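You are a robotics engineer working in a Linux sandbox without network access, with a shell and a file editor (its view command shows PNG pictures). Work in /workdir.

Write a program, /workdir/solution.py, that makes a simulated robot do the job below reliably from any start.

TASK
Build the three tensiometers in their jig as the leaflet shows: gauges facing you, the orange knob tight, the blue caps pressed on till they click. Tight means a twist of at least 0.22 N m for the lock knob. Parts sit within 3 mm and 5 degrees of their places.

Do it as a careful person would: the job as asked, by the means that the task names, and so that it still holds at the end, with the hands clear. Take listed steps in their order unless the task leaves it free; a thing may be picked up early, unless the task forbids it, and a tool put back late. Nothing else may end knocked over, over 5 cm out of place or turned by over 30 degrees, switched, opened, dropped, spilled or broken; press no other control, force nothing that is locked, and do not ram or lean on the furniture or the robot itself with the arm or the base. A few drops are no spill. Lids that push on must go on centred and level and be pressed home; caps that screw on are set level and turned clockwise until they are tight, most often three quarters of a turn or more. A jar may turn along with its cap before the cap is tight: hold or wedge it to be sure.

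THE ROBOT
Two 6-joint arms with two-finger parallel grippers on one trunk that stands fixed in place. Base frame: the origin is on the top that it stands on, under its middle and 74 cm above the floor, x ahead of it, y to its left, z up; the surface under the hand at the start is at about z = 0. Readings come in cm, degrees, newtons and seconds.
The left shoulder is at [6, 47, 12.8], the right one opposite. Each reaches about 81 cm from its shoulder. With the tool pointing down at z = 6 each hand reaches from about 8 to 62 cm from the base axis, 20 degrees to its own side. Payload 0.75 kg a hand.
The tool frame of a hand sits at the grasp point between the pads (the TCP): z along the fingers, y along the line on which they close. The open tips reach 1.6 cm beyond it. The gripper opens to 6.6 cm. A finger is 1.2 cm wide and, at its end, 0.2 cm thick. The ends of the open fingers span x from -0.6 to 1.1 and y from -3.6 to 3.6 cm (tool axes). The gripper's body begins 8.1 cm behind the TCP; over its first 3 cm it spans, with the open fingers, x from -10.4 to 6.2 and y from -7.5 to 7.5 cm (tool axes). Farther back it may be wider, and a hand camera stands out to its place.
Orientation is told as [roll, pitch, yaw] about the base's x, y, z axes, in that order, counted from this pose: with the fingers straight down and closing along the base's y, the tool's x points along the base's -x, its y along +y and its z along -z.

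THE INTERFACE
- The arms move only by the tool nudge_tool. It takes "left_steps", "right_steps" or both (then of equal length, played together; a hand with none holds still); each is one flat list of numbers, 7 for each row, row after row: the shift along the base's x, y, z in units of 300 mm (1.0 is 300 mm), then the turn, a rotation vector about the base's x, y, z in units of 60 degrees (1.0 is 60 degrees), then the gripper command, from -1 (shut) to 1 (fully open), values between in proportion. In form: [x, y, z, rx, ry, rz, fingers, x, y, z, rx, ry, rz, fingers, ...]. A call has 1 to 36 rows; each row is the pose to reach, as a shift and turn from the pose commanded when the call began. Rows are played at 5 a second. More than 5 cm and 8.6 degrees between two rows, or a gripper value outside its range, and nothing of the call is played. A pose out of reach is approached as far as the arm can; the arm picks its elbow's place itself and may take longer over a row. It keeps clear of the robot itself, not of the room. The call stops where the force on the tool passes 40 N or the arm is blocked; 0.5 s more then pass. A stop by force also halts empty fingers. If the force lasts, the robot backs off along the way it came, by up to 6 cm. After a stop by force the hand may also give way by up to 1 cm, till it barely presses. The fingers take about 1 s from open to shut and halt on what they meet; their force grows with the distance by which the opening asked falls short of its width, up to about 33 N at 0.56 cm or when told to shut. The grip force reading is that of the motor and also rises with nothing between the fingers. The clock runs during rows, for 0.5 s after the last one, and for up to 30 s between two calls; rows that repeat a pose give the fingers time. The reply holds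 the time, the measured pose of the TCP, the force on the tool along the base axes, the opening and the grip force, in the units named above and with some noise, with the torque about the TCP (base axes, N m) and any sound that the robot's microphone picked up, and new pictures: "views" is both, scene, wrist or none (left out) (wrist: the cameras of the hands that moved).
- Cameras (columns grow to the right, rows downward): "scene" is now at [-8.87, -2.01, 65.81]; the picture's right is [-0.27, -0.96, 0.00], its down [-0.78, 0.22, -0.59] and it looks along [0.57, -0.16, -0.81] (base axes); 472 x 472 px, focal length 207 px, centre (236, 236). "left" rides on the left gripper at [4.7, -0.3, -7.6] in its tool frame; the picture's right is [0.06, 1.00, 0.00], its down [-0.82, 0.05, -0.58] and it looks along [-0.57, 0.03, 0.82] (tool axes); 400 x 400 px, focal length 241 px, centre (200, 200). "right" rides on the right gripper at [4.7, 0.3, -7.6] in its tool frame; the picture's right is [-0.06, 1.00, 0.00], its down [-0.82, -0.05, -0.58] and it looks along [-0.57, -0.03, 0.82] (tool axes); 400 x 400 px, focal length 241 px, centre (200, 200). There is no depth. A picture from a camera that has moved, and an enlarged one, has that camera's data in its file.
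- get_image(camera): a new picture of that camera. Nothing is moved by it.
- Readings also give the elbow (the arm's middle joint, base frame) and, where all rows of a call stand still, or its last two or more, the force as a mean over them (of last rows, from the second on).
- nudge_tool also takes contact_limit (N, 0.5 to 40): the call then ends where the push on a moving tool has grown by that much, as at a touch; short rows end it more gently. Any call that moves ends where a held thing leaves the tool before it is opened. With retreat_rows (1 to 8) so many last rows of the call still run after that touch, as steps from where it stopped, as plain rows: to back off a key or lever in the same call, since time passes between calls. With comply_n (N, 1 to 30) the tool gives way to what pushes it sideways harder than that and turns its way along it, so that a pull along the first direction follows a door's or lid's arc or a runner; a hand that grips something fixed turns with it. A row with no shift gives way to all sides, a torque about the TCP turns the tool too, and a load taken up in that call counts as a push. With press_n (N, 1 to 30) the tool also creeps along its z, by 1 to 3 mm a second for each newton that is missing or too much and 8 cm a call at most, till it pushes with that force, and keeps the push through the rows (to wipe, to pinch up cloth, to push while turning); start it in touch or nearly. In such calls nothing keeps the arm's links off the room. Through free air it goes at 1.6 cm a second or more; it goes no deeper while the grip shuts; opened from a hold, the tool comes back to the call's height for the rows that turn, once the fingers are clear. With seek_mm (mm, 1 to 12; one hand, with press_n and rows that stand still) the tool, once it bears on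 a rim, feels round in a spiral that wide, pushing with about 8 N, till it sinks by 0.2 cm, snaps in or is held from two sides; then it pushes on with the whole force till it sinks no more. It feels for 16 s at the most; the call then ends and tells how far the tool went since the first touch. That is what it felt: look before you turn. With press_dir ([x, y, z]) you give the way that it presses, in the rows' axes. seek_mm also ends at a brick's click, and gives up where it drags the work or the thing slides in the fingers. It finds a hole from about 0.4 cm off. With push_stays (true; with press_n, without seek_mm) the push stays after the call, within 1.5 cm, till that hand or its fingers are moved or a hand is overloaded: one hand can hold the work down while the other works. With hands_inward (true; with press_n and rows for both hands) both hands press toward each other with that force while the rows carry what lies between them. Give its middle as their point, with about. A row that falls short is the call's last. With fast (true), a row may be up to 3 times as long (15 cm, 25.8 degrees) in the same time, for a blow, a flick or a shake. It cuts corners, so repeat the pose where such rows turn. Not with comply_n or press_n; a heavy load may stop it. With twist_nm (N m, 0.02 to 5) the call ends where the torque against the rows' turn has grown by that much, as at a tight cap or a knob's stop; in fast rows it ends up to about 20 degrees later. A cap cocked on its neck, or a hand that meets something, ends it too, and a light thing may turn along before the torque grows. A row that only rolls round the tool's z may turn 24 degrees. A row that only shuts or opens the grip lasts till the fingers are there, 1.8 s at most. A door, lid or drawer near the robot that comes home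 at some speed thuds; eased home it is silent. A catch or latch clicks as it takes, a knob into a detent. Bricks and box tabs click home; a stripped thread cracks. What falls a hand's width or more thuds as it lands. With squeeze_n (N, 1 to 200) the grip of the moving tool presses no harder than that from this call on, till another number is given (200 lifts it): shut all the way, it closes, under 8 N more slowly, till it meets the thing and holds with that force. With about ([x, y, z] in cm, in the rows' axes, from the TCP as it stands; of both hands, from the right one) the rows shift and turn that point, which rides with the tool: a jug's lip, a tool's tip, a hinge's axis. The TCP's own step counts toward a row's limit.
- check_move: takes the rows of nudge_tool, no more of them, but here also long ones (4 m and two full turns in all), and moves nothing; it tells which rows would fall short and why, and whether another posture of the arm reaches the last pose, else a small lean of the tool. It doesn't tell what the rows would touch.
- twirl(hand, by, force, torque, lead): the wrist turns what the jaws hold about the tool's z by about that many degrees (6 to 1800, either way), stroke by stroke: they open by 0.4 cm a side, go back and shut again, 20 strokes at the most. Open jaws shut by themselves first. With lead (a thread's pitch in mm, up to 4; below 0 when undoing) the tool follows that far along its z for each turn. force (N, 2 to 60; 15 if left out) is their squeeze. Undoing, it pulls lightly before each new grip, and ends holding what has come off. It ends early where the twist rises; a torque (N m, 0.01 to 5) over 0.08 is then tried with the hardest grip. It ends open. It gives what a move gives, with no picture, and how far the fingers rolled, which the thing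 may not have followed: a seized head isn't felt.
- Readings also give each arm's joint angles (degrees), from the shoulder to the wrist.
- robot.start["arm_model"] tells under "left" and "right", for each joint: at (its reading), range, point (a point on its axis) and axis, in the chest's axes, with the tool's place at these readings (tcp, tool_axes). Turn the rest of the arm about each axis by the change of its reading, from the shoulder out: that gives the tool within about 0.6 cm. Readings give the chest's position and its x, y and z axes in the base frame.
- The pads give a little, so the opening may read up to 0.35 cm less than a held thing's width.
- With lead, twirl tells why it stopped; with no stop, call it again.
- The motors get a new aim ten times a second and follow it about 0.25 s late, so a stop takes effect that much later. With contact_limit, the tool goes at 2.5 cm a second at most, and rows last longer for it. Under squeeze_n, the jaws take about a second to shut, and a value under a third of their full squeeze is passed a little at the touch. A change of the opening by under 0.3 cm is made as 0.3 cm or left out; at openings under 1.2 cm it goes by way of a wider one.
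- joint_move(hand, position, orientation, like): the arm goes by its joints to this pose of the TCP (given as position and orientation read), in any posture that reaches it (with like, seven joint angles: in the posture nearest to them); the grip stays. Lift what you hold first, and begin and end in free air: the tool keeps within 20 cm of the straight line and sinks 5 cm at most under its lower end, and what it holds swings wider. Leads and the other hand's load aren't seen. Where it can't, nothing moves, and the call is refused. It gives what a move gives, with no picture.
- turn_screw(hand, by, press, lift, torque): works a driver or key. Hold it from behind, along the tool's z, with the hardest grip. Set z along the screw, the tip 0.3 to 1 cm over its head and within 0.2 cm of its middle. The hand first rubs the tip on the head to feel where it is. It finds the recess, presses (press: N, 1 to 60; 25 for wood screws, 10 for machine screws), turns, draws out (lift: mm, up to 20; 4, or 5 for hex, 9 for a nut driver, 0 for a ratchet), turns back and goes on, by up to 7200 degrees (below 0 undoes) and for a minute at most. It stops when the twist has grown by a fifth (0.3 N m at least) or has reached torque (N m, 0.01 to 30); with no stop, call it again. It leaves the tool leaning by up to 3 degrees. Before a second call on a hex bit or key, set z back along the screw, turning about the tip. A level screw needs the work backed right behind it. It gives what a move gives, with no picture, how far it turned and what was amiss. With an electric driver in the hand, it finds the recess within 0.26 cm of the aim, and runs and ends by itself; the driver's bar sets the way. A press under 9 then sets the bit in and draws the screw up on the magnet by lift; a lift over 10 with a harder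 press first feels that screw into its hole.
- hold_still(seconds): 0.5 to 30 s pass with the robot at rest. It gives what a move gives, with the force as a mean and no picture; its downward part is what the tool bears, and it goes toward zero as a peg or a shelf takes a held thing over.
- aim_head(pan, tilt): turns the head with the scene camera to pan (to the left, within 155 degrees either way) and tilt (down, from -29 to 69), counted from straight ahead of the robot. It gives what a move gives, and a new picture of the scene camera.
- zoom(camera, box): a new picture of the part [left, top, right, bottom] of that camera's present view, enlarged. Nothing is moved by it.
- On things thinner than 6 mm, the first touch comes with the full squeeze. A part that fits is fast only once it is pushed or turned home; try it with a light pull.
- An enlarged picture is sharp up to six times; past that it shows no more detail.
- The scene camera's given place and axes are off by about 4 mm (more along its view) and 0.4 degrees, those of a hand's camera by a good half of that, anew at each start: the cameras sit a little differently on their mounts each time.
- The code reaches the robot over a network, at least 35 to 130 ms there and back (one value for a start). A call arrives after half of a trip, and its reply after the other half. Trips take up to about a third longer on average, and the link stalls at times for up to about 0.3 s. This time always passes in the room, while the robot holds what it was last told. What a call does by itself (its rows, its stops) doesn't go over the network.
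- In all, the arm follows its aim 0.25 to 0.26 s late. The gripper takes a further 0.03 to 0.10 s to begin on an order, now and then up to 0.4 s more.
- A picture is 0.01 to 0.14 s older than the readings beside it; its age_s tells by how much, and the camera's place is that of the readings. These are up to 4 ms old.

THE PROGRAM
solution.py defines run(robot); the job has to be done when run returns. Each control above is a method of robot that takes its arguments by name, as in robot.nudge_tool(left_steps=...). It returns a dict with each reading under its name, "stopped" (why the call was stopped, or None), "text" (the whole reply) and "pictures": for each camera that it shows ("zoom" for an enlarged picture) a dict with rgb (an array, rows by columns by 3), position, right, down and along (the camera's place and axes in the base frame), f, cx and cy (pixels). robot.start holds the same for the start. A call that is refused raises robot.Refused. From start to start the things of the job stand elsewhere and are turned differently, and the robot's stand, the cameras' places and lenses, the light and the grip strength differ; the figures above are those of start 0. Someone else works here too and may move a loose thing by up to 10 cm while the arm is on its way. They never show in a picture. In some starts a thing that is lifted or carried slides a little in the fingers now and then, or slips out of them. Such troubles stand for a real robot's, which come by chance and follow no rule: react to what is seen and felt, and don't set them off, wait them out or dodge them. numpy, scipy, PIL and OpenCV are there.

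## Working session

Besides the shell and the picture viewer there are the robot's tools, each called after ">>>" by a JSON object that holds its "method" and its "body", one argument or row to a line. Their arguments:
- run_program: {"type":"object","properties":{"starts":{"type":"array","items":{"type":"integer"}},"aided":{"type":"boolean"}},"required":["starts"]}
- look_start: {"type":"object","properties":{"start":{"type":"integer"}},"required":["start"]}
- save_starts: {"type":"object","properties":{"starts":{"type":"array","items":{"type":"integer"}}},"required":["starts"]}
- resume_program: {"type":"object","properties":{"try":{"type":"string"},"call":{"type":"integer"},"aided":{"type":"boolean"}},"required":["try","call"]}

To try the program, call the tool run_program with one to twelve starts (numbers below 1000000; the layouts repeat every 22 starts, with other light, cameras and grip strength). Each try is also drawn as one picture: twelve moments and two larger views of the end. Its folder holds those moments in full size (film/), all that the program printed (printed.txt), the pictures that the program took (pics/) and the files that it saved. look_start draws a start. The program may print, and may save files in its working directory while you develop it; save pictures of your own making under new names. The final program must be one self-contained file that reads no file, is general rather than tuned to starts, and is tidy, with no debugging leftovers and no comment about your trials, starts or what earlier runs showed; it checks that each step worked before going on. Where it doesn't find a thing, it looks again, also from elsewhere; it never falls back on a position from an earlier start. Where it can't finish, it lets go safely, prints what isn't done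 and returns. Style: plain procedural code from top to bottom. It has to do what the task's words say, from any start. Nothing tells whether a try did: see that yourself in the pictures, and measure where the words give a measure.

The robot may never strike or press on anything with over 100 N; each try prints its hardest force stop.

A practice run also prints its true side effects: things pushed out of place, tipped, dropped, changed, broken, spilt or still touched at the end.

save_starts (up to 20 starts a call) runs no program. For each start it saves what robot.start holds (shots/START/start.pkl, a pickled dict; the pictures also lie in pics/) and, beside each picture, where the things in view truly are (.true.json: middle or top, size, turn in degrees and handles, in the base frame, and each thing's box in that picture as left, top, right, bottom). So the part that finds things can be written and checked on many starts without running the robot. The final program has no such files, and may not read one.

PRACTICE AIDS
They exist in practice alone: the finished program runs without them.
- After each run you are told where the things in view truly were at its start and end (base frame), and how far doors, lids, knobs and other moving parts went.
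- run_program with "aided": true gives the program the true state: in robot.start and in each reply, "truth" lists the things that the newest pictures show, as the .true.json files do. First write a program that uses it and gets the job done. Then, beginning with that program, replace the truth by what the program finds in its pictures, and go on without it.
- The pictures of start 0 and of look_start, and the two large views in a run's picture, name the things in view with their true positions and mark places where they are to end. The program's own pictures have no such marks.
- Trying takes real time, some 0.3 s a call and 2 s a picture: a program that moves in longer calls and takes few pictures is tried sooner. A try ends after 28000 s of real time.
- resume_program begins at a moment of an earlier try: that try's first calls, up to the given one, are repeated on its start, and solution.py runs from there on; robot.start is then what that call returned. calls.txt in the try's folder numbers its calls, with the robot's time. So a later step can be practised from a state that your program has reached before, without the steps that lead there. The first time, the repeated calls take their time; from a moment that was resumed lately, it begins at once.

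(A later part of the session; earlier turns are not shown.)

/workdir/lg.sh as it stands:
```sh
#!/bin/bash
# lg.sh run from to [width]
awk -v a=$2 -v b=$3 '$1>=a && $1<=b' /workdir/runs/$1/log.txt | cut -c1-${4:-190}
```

```bash
cd /workdir && ./lg.sh 044_start37 440 800 170 | head -150; ls runs/044_start37 | grep si_
```

```text
440 fingers right 3.90 3.89 0.10
441   move r  miss [-0.17 -0.13  0.1 ] 0.2deg push None F [2.0, 1.0, -0.4]  gap 3.89
442   move r  miss [-0.01  0.01 -0.04] 0.1deg push None F [-4.8, -3.1, -1.7]  gap 3.89
443 fingers right 0 2.69 24.30
445 fingers right 3.90 3.89 0.10
446 look right jig + 0.78,0.98 d0.09 | bar + 0.92,0.82 d0.02 | knob + 0.59,0.78 d0.11 
447   move r  miss [ 0.02 -0.07  0.1 ] 0.3deg push None F [2.4, 3.7, 1.0]  gap 3.89
448 fingers right 0 2.69 24.10
449 STOPPED stopped in row 6 (right hand): the torque grew by the amount asked; the commanded pose is now the measured one
449   text: stopped in row 6 (right hand): the torque grew by the amount asked; the commanded pose is now the measured one
450 fingers right 3.90 3.89 0.20
451 look right jig + 0.58,1.00 d0.06 | bar + 0.96,0.79 d0.05 | knob + 0.59,0.97 d0.07 
452   move r  miss [ 0.07 -0.08 -0.02] 0.3deg push None F [-2.3, -1.0, -1.5]  gap 3.89
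453   move r  miss [-0.05  0.02 -0.03] 0.3deg push None F [1.1, 0.3, -2.8]  gap 3.89
454 fingers right 0 2.86 24.00
455 STOPPED stopped in row 10 (right hand): the torque grew by the amount asked; the commanded pose is now the measured one
455   text: stopped in row 10 (right hand): the torque grew by the amount asked; the commanded pose is now the measured one
456 fingers right 3.90 3.89 0.00
457 fingers right 3.90 3.89 0.00
458   move r  miss [-0.08 -0.06 -0.16] 0.4deg push None F [-0.4, -0.5, -3.4]  gap 3.89
459 look right jig + 0.57,1.00 d0.06 | knob + 0.58,1.00 d0.06 
460 look scene jig + 0.75,0.99 d0.01 | knob + 0.78,1.00 d0.04 
460 CHECK ['right', 'knob'] True
460 TIGHTEN [] True
460 CHECKPOINT head 0 460
460 PLAN head 0 right at [ 42.52 -29.36   1.59] tilt 0 (head 9 lean 15 z 5.9) (head -0 lean 15 z 16.9) spin 0 w 3.00
461 fingers right 4.80 4.79 0.00
462 travel right True t 894.40 q [ 29.  17.  99. -10.  51.  24.] miss [ 0.07 -0.22 -0.02]
463 look right gauge board + 0.94,0.83 d0.16 | head 0 + 0.70,0.88 d0.23 | head 1 + 0.75,0.87 d0.11 
464   move r  miss [ 0.15 -0.   -0.03] 0.2deg push None F [0.0, -0.3, 2.6]  gap 4.79
465 look right gauge board + 0.96,0.84 d0.03 | head 0 + 0.77,0.88 d0.06 
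466   move r  miss [-0.02  0.08 -0.03] 0.2deg push None F [1.4, -0.4, 2.9]  gap 4.79
467 fingers right 0 2.88 23.90
467 TAKE ['head 0'] True
468 STOPPED stopped in row 8 (right hand): the held thing left the tool; the commanded pose is now the measured one
468   text: stopped in row 8 (right hand): the held thing left the tool; the commanded pose is now the measured one
468   move r FAILED miss [-0.13  0.09 -0.34] 0.6deg push 0.00 F [2.1, 0.5, 0.8] h -7.82 gap 0.00
468 LIFT ['head 0'] False
469 fingers right 0 0.00 18.90
469 LAY_DOWN ['head 0'] None
470 travel right True t 905.90 q [  2. -18.  96.  -4.  95.   2.] miss [-0.26  0.01 -0.23]
473 SIGHT scene camera head 0 252 0.94 [ 43.3 -29.5   0.6] t24 y24; 0.83 [ 42.8 -28.9   3.9] t80 y-30; 0.83 [ 38.2 -28.5   5. ] t101 y16;
473 SIGHT scene camera head 0 252 1.07 [ 44.1 -29.8   1.6] t40 y-91; 1.04 [ 38.6 -27.4   4.8] t101 y-35; 0.84 [ 42.6 -29.1   3.9] t75 y-43;
474 fingers right 6.60 6.55 0.00
475 travel right True t 928.20 q [29. 22. 83. -4. 77.  2.] miss [-0.02 -0.08 -0.18]
475 TAKE_VANTAGE ['right'] True
476 SIGHT right camera head 0 253 0.60 [ 36.4 -24.9  13. ] t85 y-178; 0.37 [ 36.4 -24.9  12.9] t85 y96;
476 ADOPT head 0 True [ 36.45 -24.92  12.95] tilt 85 yaw -178 fit 0.87 col 1.00
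476 FIND_AGAIN ['head 0'] True
476 LOCATE ['head 0'] True
476 PLAN head 0 right at [ 36.45 -24.92  12.95] tilt 85 (head 144 lean 70 z 13.2) (head -15 lean 15 z 16.9) spin 0 w 3.00
477 fingers right 4.80 4.76 0.10
479 travel right True t 950.20 q [ 72.  -4. 129. -90.  61. -43.] miss [0.17 0.18 0.32]
480 look right head 0 NO 0.12,0.58 d0.72 
480 TAKE ['head 0'] False
481 travel right True t 958.10 q [  1. -18.  95.  -4.  95.   2.] miss [-0.03 -0.01 -0.05]
484 LOCATE ['head 0'] True
484 PLAN head 0 right at [ 36.31 -25.14  12.99] tilt 87 (head -160 lean 72 z 13.1) (head 0 lean 15 z 16.9) spin 0 w 3.00
485 fingers right 4.80 4.76 0.20
487 travel right True t 970.80 q [ 72.  -5. 131. -92.  61. -61.] miss [0.14 0.17 0.01]
488 look right head 0 NO 0.20,0.56 d1.42 
488 TAKE ['head 0'] False
490 travel right True t 979.80 q [  1. -18.  95.  -4.  95.   1.] miss [-0.12 -0.26 -0.08]
493 SIGHT scene camera head 0 252 0.82 [ 42.8 -28.9   3.9] t80 y-28; 0.81 [ 42.8 -29.4   3.5] t71 y-47; 0.80 [ 38.9 -29.2   3.9] t96 y8;
493 SIGHT scene camera head 0 252 1.08 [ 39.2 -27.7   4.1] t98 y-28; 1.05 [ 43.4 -29.5   0.6] t25 y24; 0.99 [ 42.6 -29.4   1.4] t25 y-4;
494 fingers right 6.60 6.55 0.20
495 travel right True t 1001.20 q [29. 21. 87. -4. 75.  2.] miss [ 0.12  0.01 -0.18]
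495 TAKE_VANTAGE ['right'] True
496 SIGHT right camera head 0 253 0.34 [ 32.6 -22.5  13.5] t90 y178;
496 ADOPT head 0 True [ 32.51 -22.57  13.47] tilt 90 yaw 179 fit 0.87 col 1.00
496 FIND_AGAIN ['head 0'] True
496 LOCATE ['head 0'] True
496 PLAN head 0 right at [ 41.92 -36.36   1.61] tilt 0 (head -13 lean 15 z 6.0) (head 0 lean 15 z 16.9) spin 0 w 3.00
497 fingers right 4.80 4.76 0.00
498 travel right True t 1020.30 q [ 22.  13. 105. -15.  51.  42.] miss [-0.01 -0.12  0.1 ]
499 look right gauge board + 0.85,0.83 d0.15 | head 0 + 0.82,0.87 d0.14 | head 2 + 0.81,0.87 d0.05 
500   move r  miss [0.02 0.13 0.19] 0.2deg push None F [0.7, -0.8, 2.8]  gap 4.76
501 look right gauge board + 0.87,0.89 d0.05 | head 0 + 0.79,0.93 d0.02 
502   move r  miss [0.06 0.12 0.17] 0.5deg push None F [0.1, 0.7, 3.1]  gap 4.76
503   move r  miss [0.08 0.02 0.07] 0.3deg push None F [1.0, 0.3, 2.1]  gap 4.76
504 fingers right 0 2.88 24.00
504 TAKE ['head 0'] True
505   move r  miss [-0.28 -0.07 -0.31] 0.4deg push 0.00 F [-1.1, 1.1, -4.3] h -7.71 gap 2.88
505 LIFT ['head 0'] True
506 look scene jig + 0.76,0.98 d0.03 | red shaft + 0.94,0.82 d0.06 
507 travel right True t 1033.70 q [ 67.  34.  52. -18.  89.  67.] miss [-0.33 -0.2  -0.23]
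508 look right jig + 0.71,0.96 d0.27 | red shaft ? | head 0 + 0.70,0.87 d0.16 
509 look scene jig + 0.74,0.97 d0.01 | red shaft + 0.92,0.88 d0.01 | head 0 + 0.73,1.00 d0.06 
510   move r  miss [0.04 0.23 0.28] 0.6deg push None F [0.3, 1.6, 2.6] h 2.78 gap 2.88
511   move r  miss [ 0.04  0.02 -0.  ] 0.2deg push None F [0.0, -1.6, 0.3] h 2.50 gap 2.88
512 look right jig + 0.83,1.00 d0.05 | red shaft ? | head 0 + 0.59,0.93 d0.02 
513   move r  miss [0.12 0.21 0.27] 0.3deg push None F [3.6, 7.4, 1.2] h 2.17 gap 2.88
514   move r  miss [0.09 0.1  0.11] 0.1deg push None F [3.9, 8.9, 1.6] h 2.01 gap 2.88
515   move r  miss [ 0.08  0.04 -0.18] 0.1deg push None F [3.0, 7.9, 0.3] h 1.72 gap 2.88
516   move r  miss [-0.    0.09  0.22] 0.6deg push None F [2.7, 5.5, -1.2] h 2.12 gap 2.88
517   move r  miss [ 0.03 -0.07  0.08] 0.3deg push None F [-3.5, -6.7, -2.6] h 1.98 gap 2.88
518   move r  miss [ 0.02  0.08 -0.01] 0.5deg push None F [-1.8, -3.8, -1.6] h 1.89 gap 2.88
519   move r  miss [ 0.08 -0.07 -0.01] 0.1deg push None F [-1.9, -6.0, -2.4] h 1.89 gap 2.88
520   move r  miss [ 0.07 -0.09 -0.01] 0.1deg push None F [-1.9, -4.9, -1.9] h 1.89 gap 2.88
520 LINE_UP ['head 0'] True
521   move r  miss [ 0.04 -0.04 -0.12] 0.4deg push 0.00 F [-0.6, -1.0, 1.0] h 1.43 gap 2.88
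522   move r  miss [0.01 0.04 0.07] 0.2deg push 0.00 F [-0.4, -1.1, 1.1] h 1.15 gap 2.88
523   move r  miss [-0.06 -0.03 -0.2 ] 0.1deg push 0.00 F [0.6, -0.1, 0.7] h 0.60 gap 2.88
524   move r  miss [-0.05 -0.01 -0.02] 0.1deg push 0.00 F [-0.2, 1.9, 1.7] h -0.02 gap 2.88
525 LOWER ['head 0'] -0.02
526 fingers right 4.80 4.79 0.10
527   move r  miss [-0.07 -0.01 -0.04] 0.2deg push None F [-3.5, -9.2, -2.9]  gap 4.79
527 INSERT ['head 0'] True
528 look right jig + 0.77,0.94 d0.10 | head 0 + 0.85,0.93 d0.09 
529 look scene jig + 0.74,0.96 d0.01 | head 0 + 0.87,0.96 d0.04 
529 CHECK ['right', 'head 0'] True
529 FIT head 0 True [-0.03  0.03 -0.03 -0.19 -3.24  0.52] t 1055.50
529 STRAIGHTEN ['head 0'] True
529 CHECKPOINT head 1 529
529 PLAN head 1 right at [ 41.25 -43.29   1.63] tilt 0 (head 2 lean 15 z 6.0) (head -0 lean 15 z 18.9) spin 0 w 3.00
530 fingers right 4.80 4.79 0.00
531 travel right True t 1067.30 q [  8.   8. 111.  -6.  47.   8.] miss [ 0.21 -0.2  -0.09]
532 look right gauge board + 0.96,0.90 d0.10 | head 1 + 0.76,0.89 d0.21 
533   move r  miss [ 0.03  0.07 -0.01] 0.4deg push None F [0.7, -0.4, 3.4]  gap 4.79
534 look right gauge board + 0.96,0.91 d0.09 | head 1 + 0.79,0.95 d0.06 
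535   move r  miss [0.01 0.14 0.09] 0.4deg push None F [0.3, 1.2, 3.4]  gap 4.79
536   move r  miss [ 0.05  0.09 -0.05] 0.4deg push None F [0.6, 0.9, 2.4]  gap 4.79
537 fingers right 0 2.88 23.60
537 TAKE ['head 1'] True
538   move r  miss [-0.27  0.02 -0.13] 0.6deg push 0.00 F [0.1, 1.8, -4.3] h -9.55 gap 2.88
538 LIFT ['head 1'] True
539 look scene jig + 0.76,0.99 d0.01 | yellow shaft + 0.95,0.86 d0.05 
540 travel right True t 1080.90 q [ 62.  20.  68. -17.  86.  63.] miss [-0.18 -0.02  0.45]
541 look right jig + 0.77,0.93 d0.12 | yellow shaft ? | head 1 + 0.71,0.90 d0.16 
542 look scene jig + 0.77,0.99 d0.01 | yellow shaft + 0.92,0.87 d0.01 | head 1 + 0.72,0.80 d0.09 
543   move r  miss [ 0.12  0.06 -0.11] 0.2deg push None F [0.2, 0.0, 1.9] h 2.39 gap 2.88
544 look right jig + 0.73,1.00 d0.05 | yellow shaft ? | head 1 + 0.59,0.93 d0.04 
545   move r  miss [ 0.01 -0.13 -0.01] 0.4deg push None F [0.8, 0.2, 0.6] h 1.89 gap 2.88
546   move r  miss [-0.03 -0.09 -0.17] 0.6deg push None F [-0.1, -0.2, 0.7] h 1.73 gap 2.88
547   move r  miss [-0.12  0.1  -0.24] 0.3deg push None F [2.8, 3.7, -0.4] h 1.66 gap 2.88
548   move r  miss [-0.04 -0.03  0.04] 0.2deg push None F [1.9, 1.9, -1.9] h 1.94 gap 2.88
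548 LINE_UP ['head 1'] True
549   move r  miss [-0.16 -0.08 -0.17] 0.4deg push 0.00 F [-1.5, -0.7, -0.4] h 1.41 gap 2.88
550   move r  miss [-0.05  0.01  0.09] 0.2deg push 0.00 F [-0.4, -0.3, 0.9] h 1.15 gap 2.88
551   move r  miss [-0.03  0.05  0.14] 0.3deg push 0.00 F [1.3, 0.8, 2.5] h 0.94 gap 2.88
552   move r  miss [-0.01  0.04  0.02] 0.2deg push 0.00 F [-0.2, 1.4, 2.4] h 0.37 gap 2.88
553   move r  miss [0.03 0.09 0.12] 0.4deg push 0.00 F [0.1, 0.4, 1.5] h -0.02 gap 2.88
554 LOWER ['head 1'] -0.02
555 fingers right 4.80 4.79 0.20
556   move r  miss [-0.1  -0.1   0.03] 0.1deg push None F [-1.2, 0.4, -3.9]  gap 4.79
556 INSERT ['head 1'] True
557 look right jig + 0.64,1.00 d0.02 | head 1 + 0.81,0.93 d0.11 
558 look scene jig + 0.77,0.98 d0.01 | head 1 + 0.83,0.98 d0.05 
558 CHECK ['right', 'head 1'] True
558 FIT head 1 True [-0.03 -0.02 -0.   -0.16 -3.63 -0.15] t 1099.60
si_0473_541.pkl
si_0473_542.pkl
si_0476_546.pkl
si_0493_563.pkl
si_0493_564.pkl
si_0496_568.pkl
si_0565_659.pkl
si_0565_660.pkl
si_0565_661.pkl
si_0568_664.pkl
si_0571_667.pkl
si_0574_671.pkl
si_0577_675.pkl
si_0580_679.pkl
si_0583_683.pkl
si_0586_687.pkl
si_0589_691.pkl
```

```bash
cd /workdir && ./lg.sh 044_start37 559 800 200 | head -70; cat tmp/t51.py; cat tmp/t91.py; cat ov.py
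```

```text
559 travel right True t 1106.80 q [  2. -18.  95.  -4.  95.   2.] miss [-0.14  0.19  0.07]
562 LOCATE ['head 2'] True
562 PLAN head 2 none
565 TURNS_UP_AT ['head 2'] False
565 FIND_AGAIN ['head 2'] False
565 TURNS_UP_AT ['head 2'] False
565 SIGHT scene camera head 2 300 0.36 [ 2.6 -3.2  3.3] t92 y-14;
565 SIGHT scene camera head 2 552 0.35 [ 0.8 -3.1 12.6] t90 y-6;
566 fingers right 6.60 6.58 0.10
567 travel right True t 1148.10 q [ 74.  11. 116.  57.  40. -94.] miss [-0.02  0.14 -0.08]
567 TAKE_VANTAGE ['right'] True
569 fingers right 6.60 6.58 0.00
570 travel right True t 1163.00 q [ 71.  12.  94.  43.  68. -87.] miss [ 0.15 -0.06 -0.04]
570 TAKE_VANTAGE ['right'] True
571 FIND_AGAIN ['head 2'] False
572 fingers right 6.60 6.58 0.00
573 travel right True t 1181.30 q [42. 27. 64. -4. 90.  3.] miss [ 0.06 -0.1   0.52]
573 TAKE_VANTAGE ['right'] True
574 SIGHT right camera head 2 252 1.57 [ 40.2 -25.6   2.9] t108 y1;
575 fingers right 6.60 6.58 0.00
576 travel right True t 1191.80 q [38. 16. 80. -4. 87.  2.] miss [-0.18  0.26 -0.2 ]
576 TAKE_VANTAGE ['right'] True
577 FIND_AGAIN ['head 2'] False
578 fingers right 6.60 6.58 0.00
579 travel right True t 1206.60 q [ 74. -19. 119.  -4.  67.   3.] miss [ 0.11  0.02 -0.17]
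579 TAKE_VANTAGE ['right'] True
580 FIND_AGAIN ['head 2'] False
581 fingers right 6.60 6.58 0.00
582 travel right True t 1212.00 q [ 16. -10. 112.  -4.  65.   2.] miss [ 0.06  0.   -0.01]
582 TAKE_VANTAGE ['right'] True
583 FIND_AGAIN ['head 2'] False
584 fingers right 6.60 6.58 0.20
585 travel right True t 1226.00 q [ 44. -40. 125.  -4.  98.   2.] miss [ 0.01 -0.2   0.03]
585 TAKE_VANTAGE ['right'] True
586 SIGHT right camera head 2 252 2.14 [ 39.8 -25.6   3.2] t115 y0; 1.72 [ 39.9 -25.6   2.9] t109 y3; 1.57 [ 38.4 -26.5   4.3] t113 y5;
587 fingers right 6.60 6.58 0.10
588 travel right True t 1237.10 q [38. 15. 81. -4. 87.  2.] miss [-0.21  0.02 -0.14]
588 TAKE_VANTAGE ['right'] True
589 SIGHT right camera head 2 253 1.69 [ 40.1 -25.6   3.4] t116 y0;
589 ADOPT head 2 True [ 40.07 -25.57   3.44] tilt 116 yaw 0 fit 0.73 col 1.00
589 FIND_AGAIN ['head 2'] True
589 LOCATE ['head 2'] True
589 PLAN head 2 none
590 travel right True t 1253.60 q [  1. -18.  94.  -4.  95.   2.] miss [ 0.04 -0.06  0.28]
593 LOCATE ['head 2'] True
593 PLAN head 2 none
596 LOCATE ['head 2'] True
596 PLAN head 2 none
599 FIND_AGAIN ['head 2'] False
600 fingers right 6.60 6.58 0.00
601 travel right True t 1264.00 q [38. 16. 79. -4. 88.  2.] miss [ 0.27  0.09 -0.09]
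601 TAKE_VANTAGE ['right'] True
602 TURNS_UP_AT ['head 2'] True
602 LOCATE ['head 2'] True
602 PLAN head 2 none
603 travel right True t 1269.50 q [  2. -18.  95.  -4.  95.   2.] miss [-0.28  0.17 -0.07]
606 LOCATE ['head 2'] True
606 PLAN head 2 none
609 LOCATE ['head 2'] True
609 PLAN head 2 none
609 FIT head 2 False [   9.2    -6.23  -13.13 -115.28   -1.15   -1.42] t 1269.50
609 CHECKPOINT head 2 609
609 PLAN head 2 none
612 LOCATE ['head 2'] True
612 PLAN head 2 none
615 FIND_AGAIN ['head 2'] False
616 fingers right 6.60 6.58 0.10
617 travel right True t 1285.30 q [37. 15. 79. -4. 88.  2.] miss [0.25 0.01 0.07]
617 TAKE_VANTAGE ['right'] True
618 TURNS_UP_AT ['head 2'] True
import sys; sys.path.insert(0,'/workdir')
import pickle, glob, numpy as np, dbg, core as c
ims=[]
for f in sys.argv[1:]:
    w,a,b,name,poses,view=pickle.load(open(f,'rb'))
    for t,s in ((c.world,w),(c.arms,a),(c.belief,b)): t.clear(); t.update(s)
    c.link['random']=np.random.default_rng(0)
    found=c.sightings(view,name,poses,10)
    print(f,poses[0][:3,3])
    if found: c.put(name,None,c.best_of(found)[0],np.zeros(6))
    ims.append(dbg.overlay(view,None,2))
dbg.sheet(ims,size=480)
import sys; sys.path.insert(0,'/workdir')
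import pickle, glob, numpy as np, dbg, core as c
for f in sys.argv[1:]:
    w,a,b,name,poses,view=pickle.load(open(f,'rb'))
    for t,s in ((c.world,w),(c.arms,a),(c.belief,b)): t.clear(); t.update(s)
    c.link['random']=np.random.default_rng(0)
    found=c.sightings(view,name,poses,10)
    print(f,len(poses),len(found))
    for sc,T,_ in sorted(found,key=lambda o:-o[0])[:7]:
        print('  %.2f'%sc,T[:3,3],'axis',T[:3,2],'dial',-T[:3,0],'low %.2f'%c.apply(T,c.skin(c.world[name]['shape'],1))[:,2].min())
import sys,glob,cv2,numpy as np
from PIL import Image
d=sys.argv[1]; cols=int(sys.argv[2]); size=int(sys.argv[3]); ims=[]
for n in sys.argv[4:]:
    for f in sorted(glob.glob(f'/workdir/runs/{d}/ov_{int(n):04d}_*.jpg')):
        im=cv2.resize(cv2.imread(f),(size,size),interpolation=cv2.INTER_AREA); cv2.putText(im,f.split('ov_')[1][:-4],(4,16),0,.5,(0,255,255),1); ims.append(im)
while len(ims)%cols: ims.append(0*ims[0])
cv2.imwrite('/workdir/tmp/a.png',np.vstack([np.hstack(ims[i:i+cols]) for i in range(0,len(ims),cols)]))
```

```bash
cd /workdir && cat src/g_plan.py; cat src/b_things.py
```

```text
# ---------------------------------------------------------------- the parts and how to hold them

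def grips(width, centres, headings, leans, best_lean, short=0.0, dislike=0.0):
    """Poses of the tool in a part's frame, with the pads at these centres or short of them.
    Each has a cost for being far from the best lean and from the first centre."""
    return [dict(pose=shift(*centre) @ pointing(heading * DEG, lean * DEG) @ shift(*-PAD - Z * short), width=width,
                 cost=dislike + abs(lean - best_lean) / 40 + norm(np.subtract(centre, centres[0])) / 6)
            for centre in centres for heading in headings for lean in leans]


def round_grips(width, heights, leans, best_lean, middles):
    """Grips on a round part: for it standing, for it lying, and for only shifting it."""
    centres = np.outer(heights, Z)
    return (grips(width, centres, [0], leans, best_lean) + grips(width, centres, [0], (45, 57, 68, -45, -57), 57, 0.3, 3)
            + grips(width, np.outer(middles, Z), [0], (90, 70, 110, -90, -70, -110, 130, -130), 90, 0.4, MAKESHIFT))


MAKESHIFT = 30   # a grip of this cost or more only serves to lay a part down anew
ALL_ROUND = [frame(Z * angle * DEG) for angle in range(0, 360, 15)]
LYING = [frame(Y * np.pi / 2), frame(Y * np.pi / 2) @ frame(Z * np.pi)]
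UPSIDE_DOWN = frame(Y * np.pi)

# entry: how high over its seat a part first meets what takes it; lift: how far up it is free of its holder;
# push: the force that seats it; stands: how high over its seat it stays till it is turned home;
# turns: the turns that leave it looking the same; rests: how it can be laid down; falls: how else it may land.
DEFAULTS = dict(lift=3.0, stands=0.0, turns=ALL_ROUND, skews=[0], spins=[0], rests=LYING, falls=[UPRIGHT])
KINDS = {
    'tip': dict(DEFAULTS, entry=3.0, push=7, grips=round_grips(2.2, [4.4], (15, 30, 45, 57), 45, (3.2, 1.5))),
    **{colour: dict(DEFAULTS, entry=1.5, push=8,
                    grips=round_grips(2.2, heights, (15, 30, 45, 57, 68), 35, (length / 2, 1.5)))
       for (colour, length), heights in zip(SHAFT_LENGTH.items(), ((4.5, 6.3), (4.5, 6.3, 8.3), (4.5, 6.3, 8.3, 10.3)))},
    'bar': dict(DEFAULTS, entry=7.6, lift=2.0, push=8, turns=ALL_ROUND[::12], skews=(0, -4, 4, -8, 8),
                rests=[UPRIGHT], falls=[],
                grips=grips(4.0, [(0, 0, 1.25)], [90], (-18, -9, 0, 9, 18), 0)
                + grips(4.0, [(0, y, 1.25) for y in (-3.5, 3.5)], [90], (-18, 0, 18), 0, dislike=5)
                + grips(4.0, [(0, y, 1.25) for y in (7, -7, 11, -11)], [90], (-18, 0, 18), 0, dislike=MAKESHIFT)),
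    'knob': dict(DEFAULTS, entry=1.35, lift=2.0, push=3, stands=0.5, skews=(0, -6, 6), rests=[UPRIGHT] + LYING,
                 falls=[UPSIDE_DOWN, frame(Y * 50 * DEG)],
                 grips=round_grips(2.9, [1.6], range(-30, 46, 15), 15, [1.4])
                 + grips(2.9, [Z * 1.3], [0], [-22], 15, 0.4, 2)),
    'head': dict(DEFAULTS, entry=1.6, push=5, turns=[UPRIGHT], spins=(0, -30, 30, -60, 60, -90, 90),
                 rests=[frame(X * np.pi / 2), frame(-X * np.pi / 2), frame(-Y * np.pi / 2)],
                 falls=[UPRIGHT] + [frame(Y * np.pi / 2) @ frame(Z * roll * DEG) for roll in (0, 45, -45)],
                 grips=[grip for grip in grips(3.0, [Z * 3.5], (0, -15, 15, 180, 165, 195, 150, 210), range(-60, 61, 15), 15)
                        if distance_to(HEAD[2:], apply(grip['pose'], hand_points(2.85))).min() > 0.45]
                 + grips(5.0, [(-1, 0, 3.0)], (90, -90), (45, 57, 68, -45, -57), 50, dislike=4)
                 + grips(5.0, [(-1, 0, 2.7)], (90, -90), (90, 70, 110, -90, -70, -110), 90, dislike=MAKESHIFT)
                 + grips(3.0, [Z * 2.7], [180], (90, 110, -90), 90, dislike=MAKESHIFT)),
    'cap': dict(DEFAULTS, entry=0.95, lift=2.0, push=22, skews=(0, -6, 6), rests=[UPRIGHT] + LYING, falls=[UPSIDE_DOWN],
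                grips=round_grips(2.4, [1.35], range(-30, 46, 15), 25, [0.9]) + grips(2.4, [Z], [0], [-22], 25, 0.4, 2)),
}


def kind_of(name):
    return next(KINDS[word] for word in name.split() if word in KINDS)


def opening_for(width):
    return min(6.6, width + 1.8)


def list_seats():
    """Each part, in the leaflet's order, with the thing that takes it and its place on that thing."""
    seats = {f'tip {index}': ('jig', (0, y, PLATE_TOP)) for index, y in enumerate(STATIONS.values())}
    seats.update({f'{colour} shaft': (f'tip {index}', (0, 0, 5.0)) for index, colour in enumerate(STATIONS)})
    seats.update(bar=('jig', (0, 0, POST_TOP)), knob=('jig', (0, -POST_Y, POST_TOP + BAR_THICKNESS)))
    seats.update({f'head {index}': (f'{colour} shaft', (0, 0, SHAFT_LENGTH[colour] - 1.6))
                  for index, colour in enumerate(STATIONS)})
    seats.update({f'cap {index}': (f'head {index}', (0, 0, 4.5)) for index in range(3)})
    return seats


SEATS = list_seats()


def seat_of(name):
    base, at = SEATS[name]
    return frame(Z * yaw_of(pose('jig')), apply(pose(base), at))


def height_of(name):
    return pose(name)[2, 3] - seat_of(name)[2, 3]


def is_seated(name):
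    miss = pose(name)[:3, 3] - seat_of(name)[:3, 3]
    return norm(miss[:2]) < 0.5 and -0.3 < miss[2] < kind_of(name)['stands'] + 0.25 and tilt_of(pose(name)) < 7 * DEG


# ---------------------------------------------------------------- planning

def pose_cost(hand, T, width, rise, things):
    """What speaks against working at this pose of the tool and coming to it from above."""
    if T[2, 2] > -0.3:
        return np.inf
    high = shift(z=rise) @ T
    cost = strain(hand, T) + strain(hand, high) / 2
    if cost > 30 or np.abs(joints_to_read(hand, high) - joints_to_read(hand, T)).max() > 70 * DEG:
        return np.inf
    points = np.vstack([apply(T, hand_points(opening_for(width))), forearm_points(hand, T)])
    for height in (0, rise / 2, rise):
        room = clearance(points + Z * height, things)
        if room < 0.1:
            return np.inf
        cost += (max(0, 1.8 - room) / 1.1) ** 2
    points = (points + Z * np.arange(rise + 2, 24, 2)[:, None, None]).reshape(-1, 3)
    room = clearance(points[points[:, 2] < TALLEST + 2.2], things, table=False)
    return cost + (max(0, 2.2 - room) / 0.6) ** 2 if room > 0.6 else np.inf


def hover_height(name, T):
    """How far above T the tool is clear of a part's top."""
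    return max(3.0, extent(name)[:, 2].max() + 2.5 - T[2, 3])


def skewed(T, angle_deg):
    """A grip leant to one finger's side; the part will line up with the pads as they shut."""
    pads = apply(T, PAD)
    return shift(*pads + Z * abs(angle_deg) / 28) @ frame(np.cross(Z, T[:3, 1]) * angle_deg * DEG) @ shift(*-pads) @ T


def best_take(hand, name, grip, most, jitter):
    """The cost and the pose, in the part's frame, of the best way round to take it with a grip; None over the most."""
    kind, place, things, options = kind_of(name), pose(name), obstacles(hand, [other(hand)]) + guards(), []
    top = extent(name)[:, 2].max()
    for turn in kind['turns']:
        for skew in kind['skews'] if tilt_of(place) < 20 * DEG else [0]:
            T = place @ turn @ skewed(grip['pose'], skew)
            cost = pose_cost(hand, T, grip['width'], max(3.0, top + 2.5 - T[2, 3]), things)
            options.append((cost + abs(skew) / 3 + jitter * link['random'].random(), T))
    for cost, T in sorted(options, key=lambda option: option[0]):
        if cost < most and is_allowed(hand, T):
            return cost, inv(place) @ T


def plan_grip(name, jitter=0.0):
    """Chooses the hand, how it takes a part, how it holds it and how far turned it sets it. Jitter varies the choice."""
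    kind, seat, best, best_cost = kind_of(name), seat_of(name), None, MAKESHIFT
    rise = kind['entry'] + 1.5
    for hand in HANDS:
        things = obstacles(hand, [other(hand), name])
        for grip in sorted(kind['grips'], key=lambda grip: grip['cost']):
            if grip['cost'] >= best_cost:
                break
            options = [(pose_cost(hand, seat @ frame(Z * spin * DEG) @ turn @ grip['pose'], grip['width'], rise, things)
                        + np.sqrt(abs(spin)) / 2 + jitter * link['random'].random(), turn @ grip['pose'], spin * DEG)
                       for turn in kind['turns'] for spin in ([0] if is_seated(name) else kind['spins'])]
            cost, hold, spin = min(options, key=lambda option: option[0])
            cost += grip['cost'] + 0.4 * (hand != link['worker'])
            taken = cost < best_cost and best_take(hand, name, grip, best_cost - cost, jitter)
            if taken:
                best = dict(name=name, hand=hand, take=taken[1], hold=hold, spin=spin, width=grip['width'])
                best_cost = cost + taken[0]
    return best


def free_places(hand, name, hold, width):
    """Poses in which a part that is held so can be laid on the table, the best first."""
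    whole, things, options = skin(world[name]['shape'], 1.0), obstacles(hand, [other(hand), name]) + guards(), []
    for rest in kind_of(name)['rests']:
        rest = resting(name, rest, 0) @ frame(Z * np.arctan2(hold[0, 1], hold[1, 1]) * is_round(name))
        if (rest @ hold)[2, 2] > -0.5 or abs((rest @ hold)[2, 1]) > 0.2:
            continue
        for x, y, yaw in np.mgrid[13:44:5, -52:37:8, 0:360:30].reshape(3, -1).T:
            place = frame(Z * yaw * DEG, (x, y, 0)) @ shift(*apply(rest, whole.mean(0)) * (-1, -1, 0)) @ rest
            cost = pose_cost(hand, place @ hold, width, 4, things)
            room = cost < 10 and clearance(apply(place, whole), things, table=False)
            if room > 1.5:
                options.append((cost + 3 - room + norm(place[:2, 3] - pose(name)[:2, 3]) / 20 + tilt_of(rest)
                                + abs(y - seat_of(name)[1, 3]) / 30, place))
    return [place for _, place in sorted(options, key=lambda option: option[0])]


def good_place(name, places):
    """One of these places from where a part can be taken straight to its seat."""
    node, before = world[name], dict(world[name])
    for index in (0, 1, 2, 4, 7, 12, 20, 35, 60, 100):
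        if index < len(places):
            node.update(parent=None, local=places[index])
            plan = plan_grip(name)
            node.update(before)
            if plan:
                return places[index]


def plan_relay(name, jitter):
    """Chooses how to take a part that can't go straight to its seat, and a better place for it."""
    options = [(taken[0] + grip['cost'] % MAKESHIFT, taken[1], hand, grip)
               for hand in HANDS for grip in kind_of(name)['grips']
               if (taken := best_take(hand, name, grip, MAKESHIFT, jitter))]
    for _, take, hand, grip in sorted(options, key=lambda option: option[0])[:12]:
        place = good_place(name, free_places(hand, name, grip['pose'], grip['width']))
        if place is not None:
            return dict(name=name, hand=hand, take=take, hold=grip['pose'], place=place, width=grip['width'])


def plan_for(name, jitter):
    """Plans the next move of a part. Where a spare one like it is easier to get, that takes over its name."""
    for spare in [name] + [twin for twin in SEATS if world[twin]['shape'] is world[name]['shape'] and twin > name]:
        world[name], world[spare] = world[spare], world[name]
        plan = is_known(name) and plan_grip(name, jitter)
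        if plan:
            return plan
        world[name], world[spare] = world[spare], world[name]
    return is_known(name) and plan_relay(name, jitter)


# ---------------------------------------------------------------- the things of the job
# Each has its origin in the middle of its underside, its front toward -x and its length along y.
# It is searched for by its first colour, and known again by its last.

STATIONS = {'red': 7.5, 'yellow': 0, 'green': -7.5}
SHAFT_LENGTH = {'red': 7.5, 'yellow': 9.5, 'green': 11.5}
PLATE_TOP, POST_TOP, POST_Y, BOARD_TOP, BAR_THICKNESS = 1.6, 10.5, 13.5, 1.58, 1.2
STUDS = ((-POST_Y, 13.04), (POST_Y, 12.25))
TALLEST = 23.0

JIG = [block((-4.43, -15.43, 0), (4.43, 15.43, 1.54), 'grey')]
JIG += [rod(1.9, 1.54, 4.57, shift(y=y), 1.35, [(1.9, 1.54), (1.9, 4.57), (1.35, 4.57), (1.15, 4.37)])
        for y in STATIONS.values()]
JIG += [rod(0.895, 1.54, 10.48, shift(y=y)) for y in (POST_Y, -POST_Y)]
JIG += [rod(0.29, 10.48, top - 0.15, shift(y=y), rings=[(0.2, top)]) for y, top in STUDS]

SHAFT_BOARD = [block((-7.46, -9.45, 0), (7.46, 9.45, 1.53), 'wood')]
SHAFT_BOARD += [rod(1.8, 1.53, 3.59, shift(-4.2, y), 1.3, [(1.8, 1.53), (1.8, 3.59), (1.3, 3.59)]) for y in (6.2, 0, -6.2)]
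GAUGE_BOARD = [block((-3.96, -10.45, 0), (3.96, 10.45, 1.52), 'wood')]

BAR = [block((-2, -15, 0), (2, 15, BAR_THICKNESS), 'dark')]
BAR += [rod(radius, BAR_THICKNESS, BAR_THICKNESS, shift(y=y), rings=[(radius, BAR_THICKNESS)], sides=False)
        for y, radius in ((POST_Y, 0.365), (7.5, 1.205), (0, 1.205), (-7.5, 1.205), (-POST_Y, 0.365))]

TIP = [rod(1.1, 0.6, 4.2, rings=(), colour='white'), rod(1.1, 4.2, 5.0, colour='black'),
       rod(0.75, 5.0, 6.35, rings=[(0.6, 6.5), (0.75, 6.35)], colour='black')]
HEAD = [rod(1.5, 0, 4.42, rings=[(1.15, 0), (1.5, 0), (1.5, 4.42)], colour='white'), rod(0.79, 4.42, 5.42),
        rod(1.87, 2.09, 3.45, frame(-Y * np.pi / 2, (0, 0, 2.67)), rings=[(1.87, 2.09), (1.78, 3.51)])]
KNOB = [rod(1.43, 0.75, 2.02, rings=[(1.43, 0.75), (1.43, 2.02), (0.32, 2.18)], colour='orange'),
        rod(0.8, 0, 0.75, rings=[(0.8, 0), (0.32, 0)])]
CAP = [rod(1.2, 0, 1.61, rings=[(0.85, 0), (1.2, 0), (1.2, 1.61), (1.02, 1.78)], colour='blue')]


def shaft_shape(colour):
    top = SHAFT_LENGTH[colour]
    return [rod(1.1, 0, top - 0.15, rings=[(0.775, 0), (1.1, 0), (1.1, top - 0.15), (0.775, top)], colour=colour)]


def finger_shape(opening, side):
    """One finger in the tool's frame; only the edges at its end are tracked."""
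    blade = [(0.86, 0.0, 1.72), (-0.17, 0.0, 1.69), (-2.74, 0.715, -5.36),
             (2.08, 0.47, -3.98), (1.79, 2.746, -3.57), (-2.4, 2.6, -5.36)]
    root = [(x, y, z) for y in (0.55, 2.7)
            for x, z in ((2.08, -3.98), (2.7, -4.6), (2.8, -5.4), (2.2, -8.1), (-2.0, -8.1), (-2.7, -5.5))]
    return [hull([(x, side * (y + opening / 2), z) for x, y, z in corners], lines)
            for corners, lines in ((blade, ((0, 1), (1, 2), (0, 4))), (root, ()))]


PALM = [block((-2.6, -7.5, -11.1), (3.5, 7.5, -8.1)), block((-2.6, -3, -20), (2.6, 3, -11.1)),
        block((-10.4, -2.3, -15), (-2.6, 2.3, -9))]
HAND_CAMERA = [block((3.2, -1.5, -10), (6.2, 1.5, -7))]
ARM_FOOT = [rod(10.2, -12.8, -12, rings=(), sides=False), rod(6.6, -12, -5, rings=(), sides=False),
            rod(4.5, -5, 2.5, rings=(), sides=False)]
MAST = [rod(4, 0, 2, rings=(), sides=False), rod(2.3, 0, 45, frame(-Y * 14 * DEG), rings=(), sides=False)]
FOOT_GUARD, MAST_GUARD = [rod(11.2, -12.8, -4.5)], [rod(6.4, 0, 4.4), rod(4.7, 0, 45, frame(-Y * 14 * DEG))]

# Bounds on brightness, red against blue and green against both, as logarithms relative to the mat.
COLOURS = {'red': ((-2.5, 1.0, -1.5), (0.6, 4, -0.15)), 'yellow': ((-1.5, 1.0, 0.25), (1.2, 4, 1.5)),
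           'green': ((-2, -0.3, 0.25), (0.6, 0.8, 1.5)), 'blue': ((-2, -3, -0.35), (0.8, -0.3, 0.25)),
           'orange': ((-1.3, 0.9, -0.15), (1, 4, 0.36)), 'wood': ((-1, 0.6, -0.12), (0.6, 1.3, 0.18)),
           'grey': ((-0.6, 0.15, -0.1), (0.8, 0.6, 0.15)), 'dark': ((-1.3, 0.1, -0.12), (-0.25, 0.55, 0.1)),
           'white': ((-0.7, 0.15, -0.1), (1.3, 0.95, 0.2)), 'black': ((-4, -0.4, -0.5), (-0.8, 1.6, 0.5)),
           'paper': ((0.25, 0.15, -0.1), (1.5, 0.7, 0.15))}
```

```bash
cd /workdir && OMP_NUM_THREADS=1 python3 tmp/t51.py runs/044_start37/si_0476_546.pkl runs/044_start37/si_0577_675.pkl runs/044_start37/si_0586_687.pkl runs/044_start37/si_0589_691.pkl; OMP_NUM_THREADS=1 python3 tmp/t91.py runs/044_start37/si_0476_546.pkl runs/044_start37/si_0577_675.pkl runs/044_start37/si_0589_691.pkl; cat dbg.py | head -150
```

```text
runs/044_start37/si_0476_546.pkl [ 44.07 -29.8    1.6 ]
runs/044_start37/si_0577_675.pkl [ 40.22 -25.55   2.91]
runs/044_start37/si_0586_687.pkl [ 40.08 -20.86   1.85]
runs/044_start37/si_0589_691.pkl [ 39.85 -25.63   3.22]
runs/044_start37/si_0476_546.pkl 253 2
  0.39 [ 32.98 -27.66  13.51] axis [ 0.    1.   -0.02] dial [ 1.   -0.   -0.09] low 11.28
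  0.33 [ 36.43 -24.91  12.95] axis [-1.   -0.01  0.09] dial [ 0.07 -0.7   0.71] low 11.45
runs/044_start37/si_0577_675.pkl 253 0
runs/044_start37/si_0589_691.pkl 253 1
  1.66 [ 40.06 -25.56   3.44] axis [ 0.01  0.9  -0.44] dial [-1.   -0.   -0.03] low 0.16
import numpy as np, cv2, pickle, glob
from PIL import Image
import core as c
np.set_printoptions(precision=2,suppress=True,linewidth=170)
def overlay(view,names=None,scale=2,gamma=.8):
    im=cv2.resize((255*(view['smooth'].clip(0,255)/255.)**gamma).astype('u1'),None,fx=scale,fy=scale,interpolation=cv2.INTER_CUBIC)
    for n in (names if names is not None else [n for n,x in c.world.items() if x['shape']]):
        T=c.pose(n); P,D=c.visible_edges(view,n,T)
        for u in c.project(view,c.apply(c.inv(c.pose(view['camera']))@T,P)):
            cv2.circle(im,tuple(np.round(((u+.5)*scale-.5)*16).astype(int).tolist()),12,(255,0,255),-1,cv2.LINE_AA,4)
    return im
def sheet(ims,out='/workdir/tmp/a.png',cols=3,size=560):
    ims=[cv2.resize(i,(size,size),interpolation=cv2.INTER_AREA) for i in ims]
    while len(ims)%cols: ims.append(0*ims[0])
    Image.fromarray(np.vstack([np.hstack(ims[i:i+cols]) for i in range(0,len(ims),cols)])).save(out)
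class Fake:
    def __init__(s,st): s.start=st
LOG=[]; CNT=[0]; LIMIT=[1200]
class Enough(Exception): pass
class Rec:
    def __init__(s,robot):
        s.robot=robot; s.start=robot.start; s.Refused=robot.Refused; LOG.append(dict(call='start',args={},r=robot.start,n=0))
    def __getattr__(s,name):
        def f(**kw):
            if CNT[0]>LIMIT[0]: raise Enough()
            pre={h:(a['joints'].copy(),a.get('aim',a['joints']).copy()) for h,a in c.arms.items()}
            r=getattr(s.robot,name)(**kw); CNT[0]+=1
            LOG.append(dict(call=name,args=kw,r={k:v for k,v in r.items() if k!='pictures'},n=CNT[0],pre=pre))
            if r.get('stopped'): say('STOPPED',r['stopped'])
            for line in r['text'].split('\n'):
                if not line.startswith(('stops so far','t:','left_','right_','chest','head pan','left joints','right joints')) and name!='zoom' and line.strip(): say('  text:',line[:300])
            return r
        return f
OUT=[]
def say(*a):
    line='%d '%CNT[0]+' '.join('%.2f'%x if isinstance(x,float) else str(x) for x in a); OUT.append(line)
    open('log.txt','a').write(line+'\n')
def dump():
    for e in LOG: e['r']={k:v for k,v in e['r'].items() if k!='pictures'}
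    pickle.dump(LOG,open('log.pkl','wb')); pickle.dump(STAT,open('stat.pkl','wb'))
LAST={}
def hook(save=True):
    m0,t0,s0=c.match,c.track,c.snap
    def match(view,name,T,cov): LAST[name]=f=m0(view,name,T,cov); return f
    def track(view,name,within=None):
        r=t0(view,name,within); f=LAST[name]
        if f: say('   track',view['camera'],name,r,'n',f['count'],'fit %.2f col %.2f'%(f['fit'],f['colour']),'step',f['step']*[1,1,1,57.3,57.3,57.3])
        return r
    c.match,c.track=match,track
def shot(view,tag='',names=None):
    cv2.imwrite('ov_%04d_%s.jpg'%(CNT[0],tag.replace(' ','_')),overlay(view,names)[...,::-1])
def d6(A,B): return c.difference(A,B)*[1,1,1,57.3,57.3,57.3]
def truth(name):
    key={'tip':'porous','shaft':'tensiometer shaft','bar':'steady','knob':'knob','head':'gauge head','cap':'filler'}
    k=[v for w,v in key.items() if w in name.split()]
    if 'board' in name: k=[name]
    ts=[x for x in (LOG[-1]['r'].get('truth') or []) if k and k[0] in x['name']]
    if not ts: return ''
    h={'porous':3.25,'steady':.6,'knob':1.1,'gauge head':2.71,'filler':.9}.get(k[0]) or c.SHAFT_LENGTH.get(name.split()[0],3)/2
    m=c.apply(c.pose(name),(0,0,h)); t=min(ts,key=lambda x:c.norm(np.array(x['centre'])-m))
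    return 'truth-est %s tilt %s/%.1f yaw %s/%.1f'%(np.array(t['centre'])-m,t.get('tilt'),c.tilt_of(c.pose(name))*57.3,t.get('yaw'),c.yaw_of(c.pose(name))*57.3)
def trace(pics=True):
    """Logs the core's steps."""
    def wrap(n,after):
        f0=getattr(c,n)
        def f(*a,**k): r=f0(*a,**k); after(r,*a,**k); return r
        setattr(c,n,f)
    m0=c.match
    def match(view,name,T,cov): LAST[name]=f=m0(view,name,T,cov); return f
    c.match=match; VIEW=[None]
    def snapped(v,*a,**k): VIEW[0]=v
    wrap('snap',snapped)
    def looked(r,camera,names,*a,**k):
        say('look',camera,' | '.join('%s %s%s'%(n,{True:'+',False:'NO',None:'?'}[r[n]],' %.2f,%.2f d%.2f'%(LAST[n]['fit'],LAST[n]['colour'],c.norm(LAST[n]['step'][:3])) if LAST.get(n) else '') for n in names if r[n] is not None or len(names)<4),truth(names[-1]) if len(names)<9 else '')
        if pics: shot(VIEW[0],camera)
    wrap('look',looked)
    def went(r,hand,goal,pace=0,push=None,**k):
        L=c.load_of(hand); R=c.link['reply']
        p=c.world[L]['local'][:3,3] if L else c.PAD
        say('  move',hand[0],'' if r else 'FAILED','miss',c.apply(c.pose(hand),p)-c.apply(goal,p),'%.1fdeg'%(c.norm(d6(c.pose(hand),goal)[3:])),'push',push if push is None else float(push),'F',R[hand+'_contact_force'],'h %.2f'%c.height_of(L) if L in c.SEATS else '','gap',R[hand+'_finger_gap'])
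    wrap('move',went)
    wrap('travel',lambda r,hand,goal: say('travel',hand,r,'t',c.link['reply']['t'],'q',(c.arms[hand]['joints']*57.3).round(0),'miss',d6(c.pose(hand),goal)[:3]))
    wrap('set_fingers',lambda r,hand,o: say('fingers',hand,o,c.link['reply'][hand+'_finger_gap'],c.link['reply'][hand+'_grip_force']))
    def planned(r,name,*a,**k):
        if not r: return say('PLAN',name,'none')
        g=lambda T:'(head %.0f lean %.0f z %.1f)'%(np.arctan2(-T[1,0],-T[0,0])*57.3,90-np.arcsin(np.clip(-T[2,2],-1,1))*57.3,T[2,3])
        say('PLAN',name,r['hand'],'at',c.pose(name)[:3,3],'tilt %.0f'%(c.tilt_of(c.pose(name))*57.3),g(c.pose(name)@r['take']),'RELAY %s %s'%(r['place'][:3,3],g(r['place']@r['hold'])) if 'place' in r else g(c.seat_of(name)@r['hold']),'spin %.0f'%(r.get('spin',0)*57.3),'w',r['width'])
    wrap('plan_for',planned)
    nm=lambda a:[x['name'] if isinstance(x,dict) and 'name' in x else x for x in a if isinstance(x,str) or isinstance(x,dict) and 'name' in x]
    for n in ('take','lift','line_up','lower','insert','check','locate','tighten','straighten','press_home','turn_over','lay_down','find_again','turns_up_at','take_vantage'):
        wrap(n,lambda r,*a,n=n,**k: say(n.upper(),nm(a),r))
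    wrap('sightings',lambda r,view,name,poses,t: r and say('SIGHT',view['camera'],name,len(poses),*['%.2f %s t%.0f y%.0f;'%(sc,T[:3,3].round(1),c.tilt_of(T)*57.3,c.yaw_of(T)*57.3) for sc,T,_ in sorted(r,key=lambda o:-o[0])[:3]]))
    wrap('adopt',lambda r,name,*a,**k: say('ADOPT',name,r,*((c.pose(name)[:3,3],'tilt %.0f yaw %.0f'%(c.tilt_of(c.pose(name))*57.3,c.yaw_of(c.pose(name))*57.3),'fit %.2f col %.2f'%(LAST[name]['fit'],LAST[name]['colour'])) if r else ())))
    s0=c.sightings
    def sightings(view,name,poses,t):
        if t>1 and len(poses): pickle.dump((c.world,c.arms,c.belief,name,poses,{k:v for k,v in view.items() if k!='features'}|{'maps':{}}),open('si_%04d_%d.pkl'%(CNT[0],len(OUT)),'wb'))
        return s0(view,name,poses,t)
    c.sightings=sightings
    f0=c.fit
    def fit(name):
        checkpoint(name); r=f0(name); say('FIT',name,r,d6(c.pose(name),c.seat_of(name)),'t',c.link['reply']['t']); return r
    c.fit=fit
    t0=c.track
    def track(view,name,*a,**k):
        r=t0(view,name,*a,**k); f=LAST.get(name)
        if f and name not in c.HANDS:
            P,_=c.colour_probes(view,name,c.pose(name))
            if len(P)>3:
                F=c.sample(c.colour_features(view),c.project(view,c.apply(c.inv(c.pose(view['camera']))@c.pose(name),P)))-c.belief['mat'][view['camera']]
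                STAT.append((CNT[0],view['camera'],name,r,f['fit'],f['colour'],f['count'],c.world[name]['parent'],F[::1+len(F)//40]))
        return r
    c.track=track
STAT=[]
def checkpoint(tag):
    say('CHECKPOINT',tag,CNT[0]); pickle.dump((c.world,c.arms,c.belief,{k:([{k:v for k,v in x.items() if k not in('features','light')}|{'maps':{}} for x in v] if k=='first survey' else v) for k,v in c.link.items() if k not in('robot','reply')},CNT[0]),open('cp_%s.pkl'%tag.replace(' ','_'),'wb'))
def restore(path,robot):
    w,a,b,l,n=pickle.load(open(path,'rb'))
    for t,s in ((c.world,w),(c.arms,a),(c.belief,b),(c.link,l)): t.clear(); t.update(s)
    for name,node in c.world.items():
        k={'jig':'JIG','shaft board':'SHAFT_BOARD','gauge board':'GAUGE_BOARD','bar':'BAR','knob':'KNOB'}.get(name) or {'tip':'TIP','head':'HEAD','cap':'CAP'}.get(name.split()[0])
        if k: node['shape']=getattr(c,k)
    for v in c.link.get('first survey',[]): v.pop('features',None)
    c.link.update(robot=robot,reply=robot.start); CNT[0]=n
def pic(path):
    import json
    d=json.load(open(path[:-4]+'.json')); d['rgb']=np.array(Image.open(path).convert('RGB')); return d
def go_on(first,last=None):
    names=list(c.SEATS); names=names[names.index(first):names.index(last or first)+1]
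    for name in names:
        if not any(c.fit(name) and c.finish(name) for _ in range(2)): say('GAVE UP',name); break
    for h in c.HANDS: c.park(h)
def dropper(which,seed):
    """Practice only: lets these parts fall once, part of the way to their seats."""
    t0=c.travel; rng=np.random.default_rng(seed); which=list(which)
    def travel(hand,goal):
        L=c.load_of(hand)
        if L in which:
            which.remove(L); f0=c.follow; frac=rng.uniform(.15,.85)
            c.follow=lambda hand,path,*a,**k: f0(hand,path[:max(1,int(len(path)*frac))],*a,**k)
            t0(hand,goal); c.follow=f0; say('DROP',L,frac,c.pose(L)[:3,3])
            w=c.arms[hand]['opening']; c.set_fingers(hand,w+1.2); c.set_fingers(hand,0); return False
        return t0(hand,goal)
    c.travel=travel

def resume(robot,run,cp,call=None,lost=()):
    restore('/workdir/runs/%s/cp_%s.pkl'%(run,cp.replace(' ','_')),Rec(robot))
    if call is not None:
        CNT[0]=call; c.note(robot.start)
        for h,a in c.arms.items(): a['aim']=c.command_for(h,a['joints']); a['grip']=float(np.clip(a['opening']/3.3-1,-1,1))
        for n in lost: c.lose(n)
```

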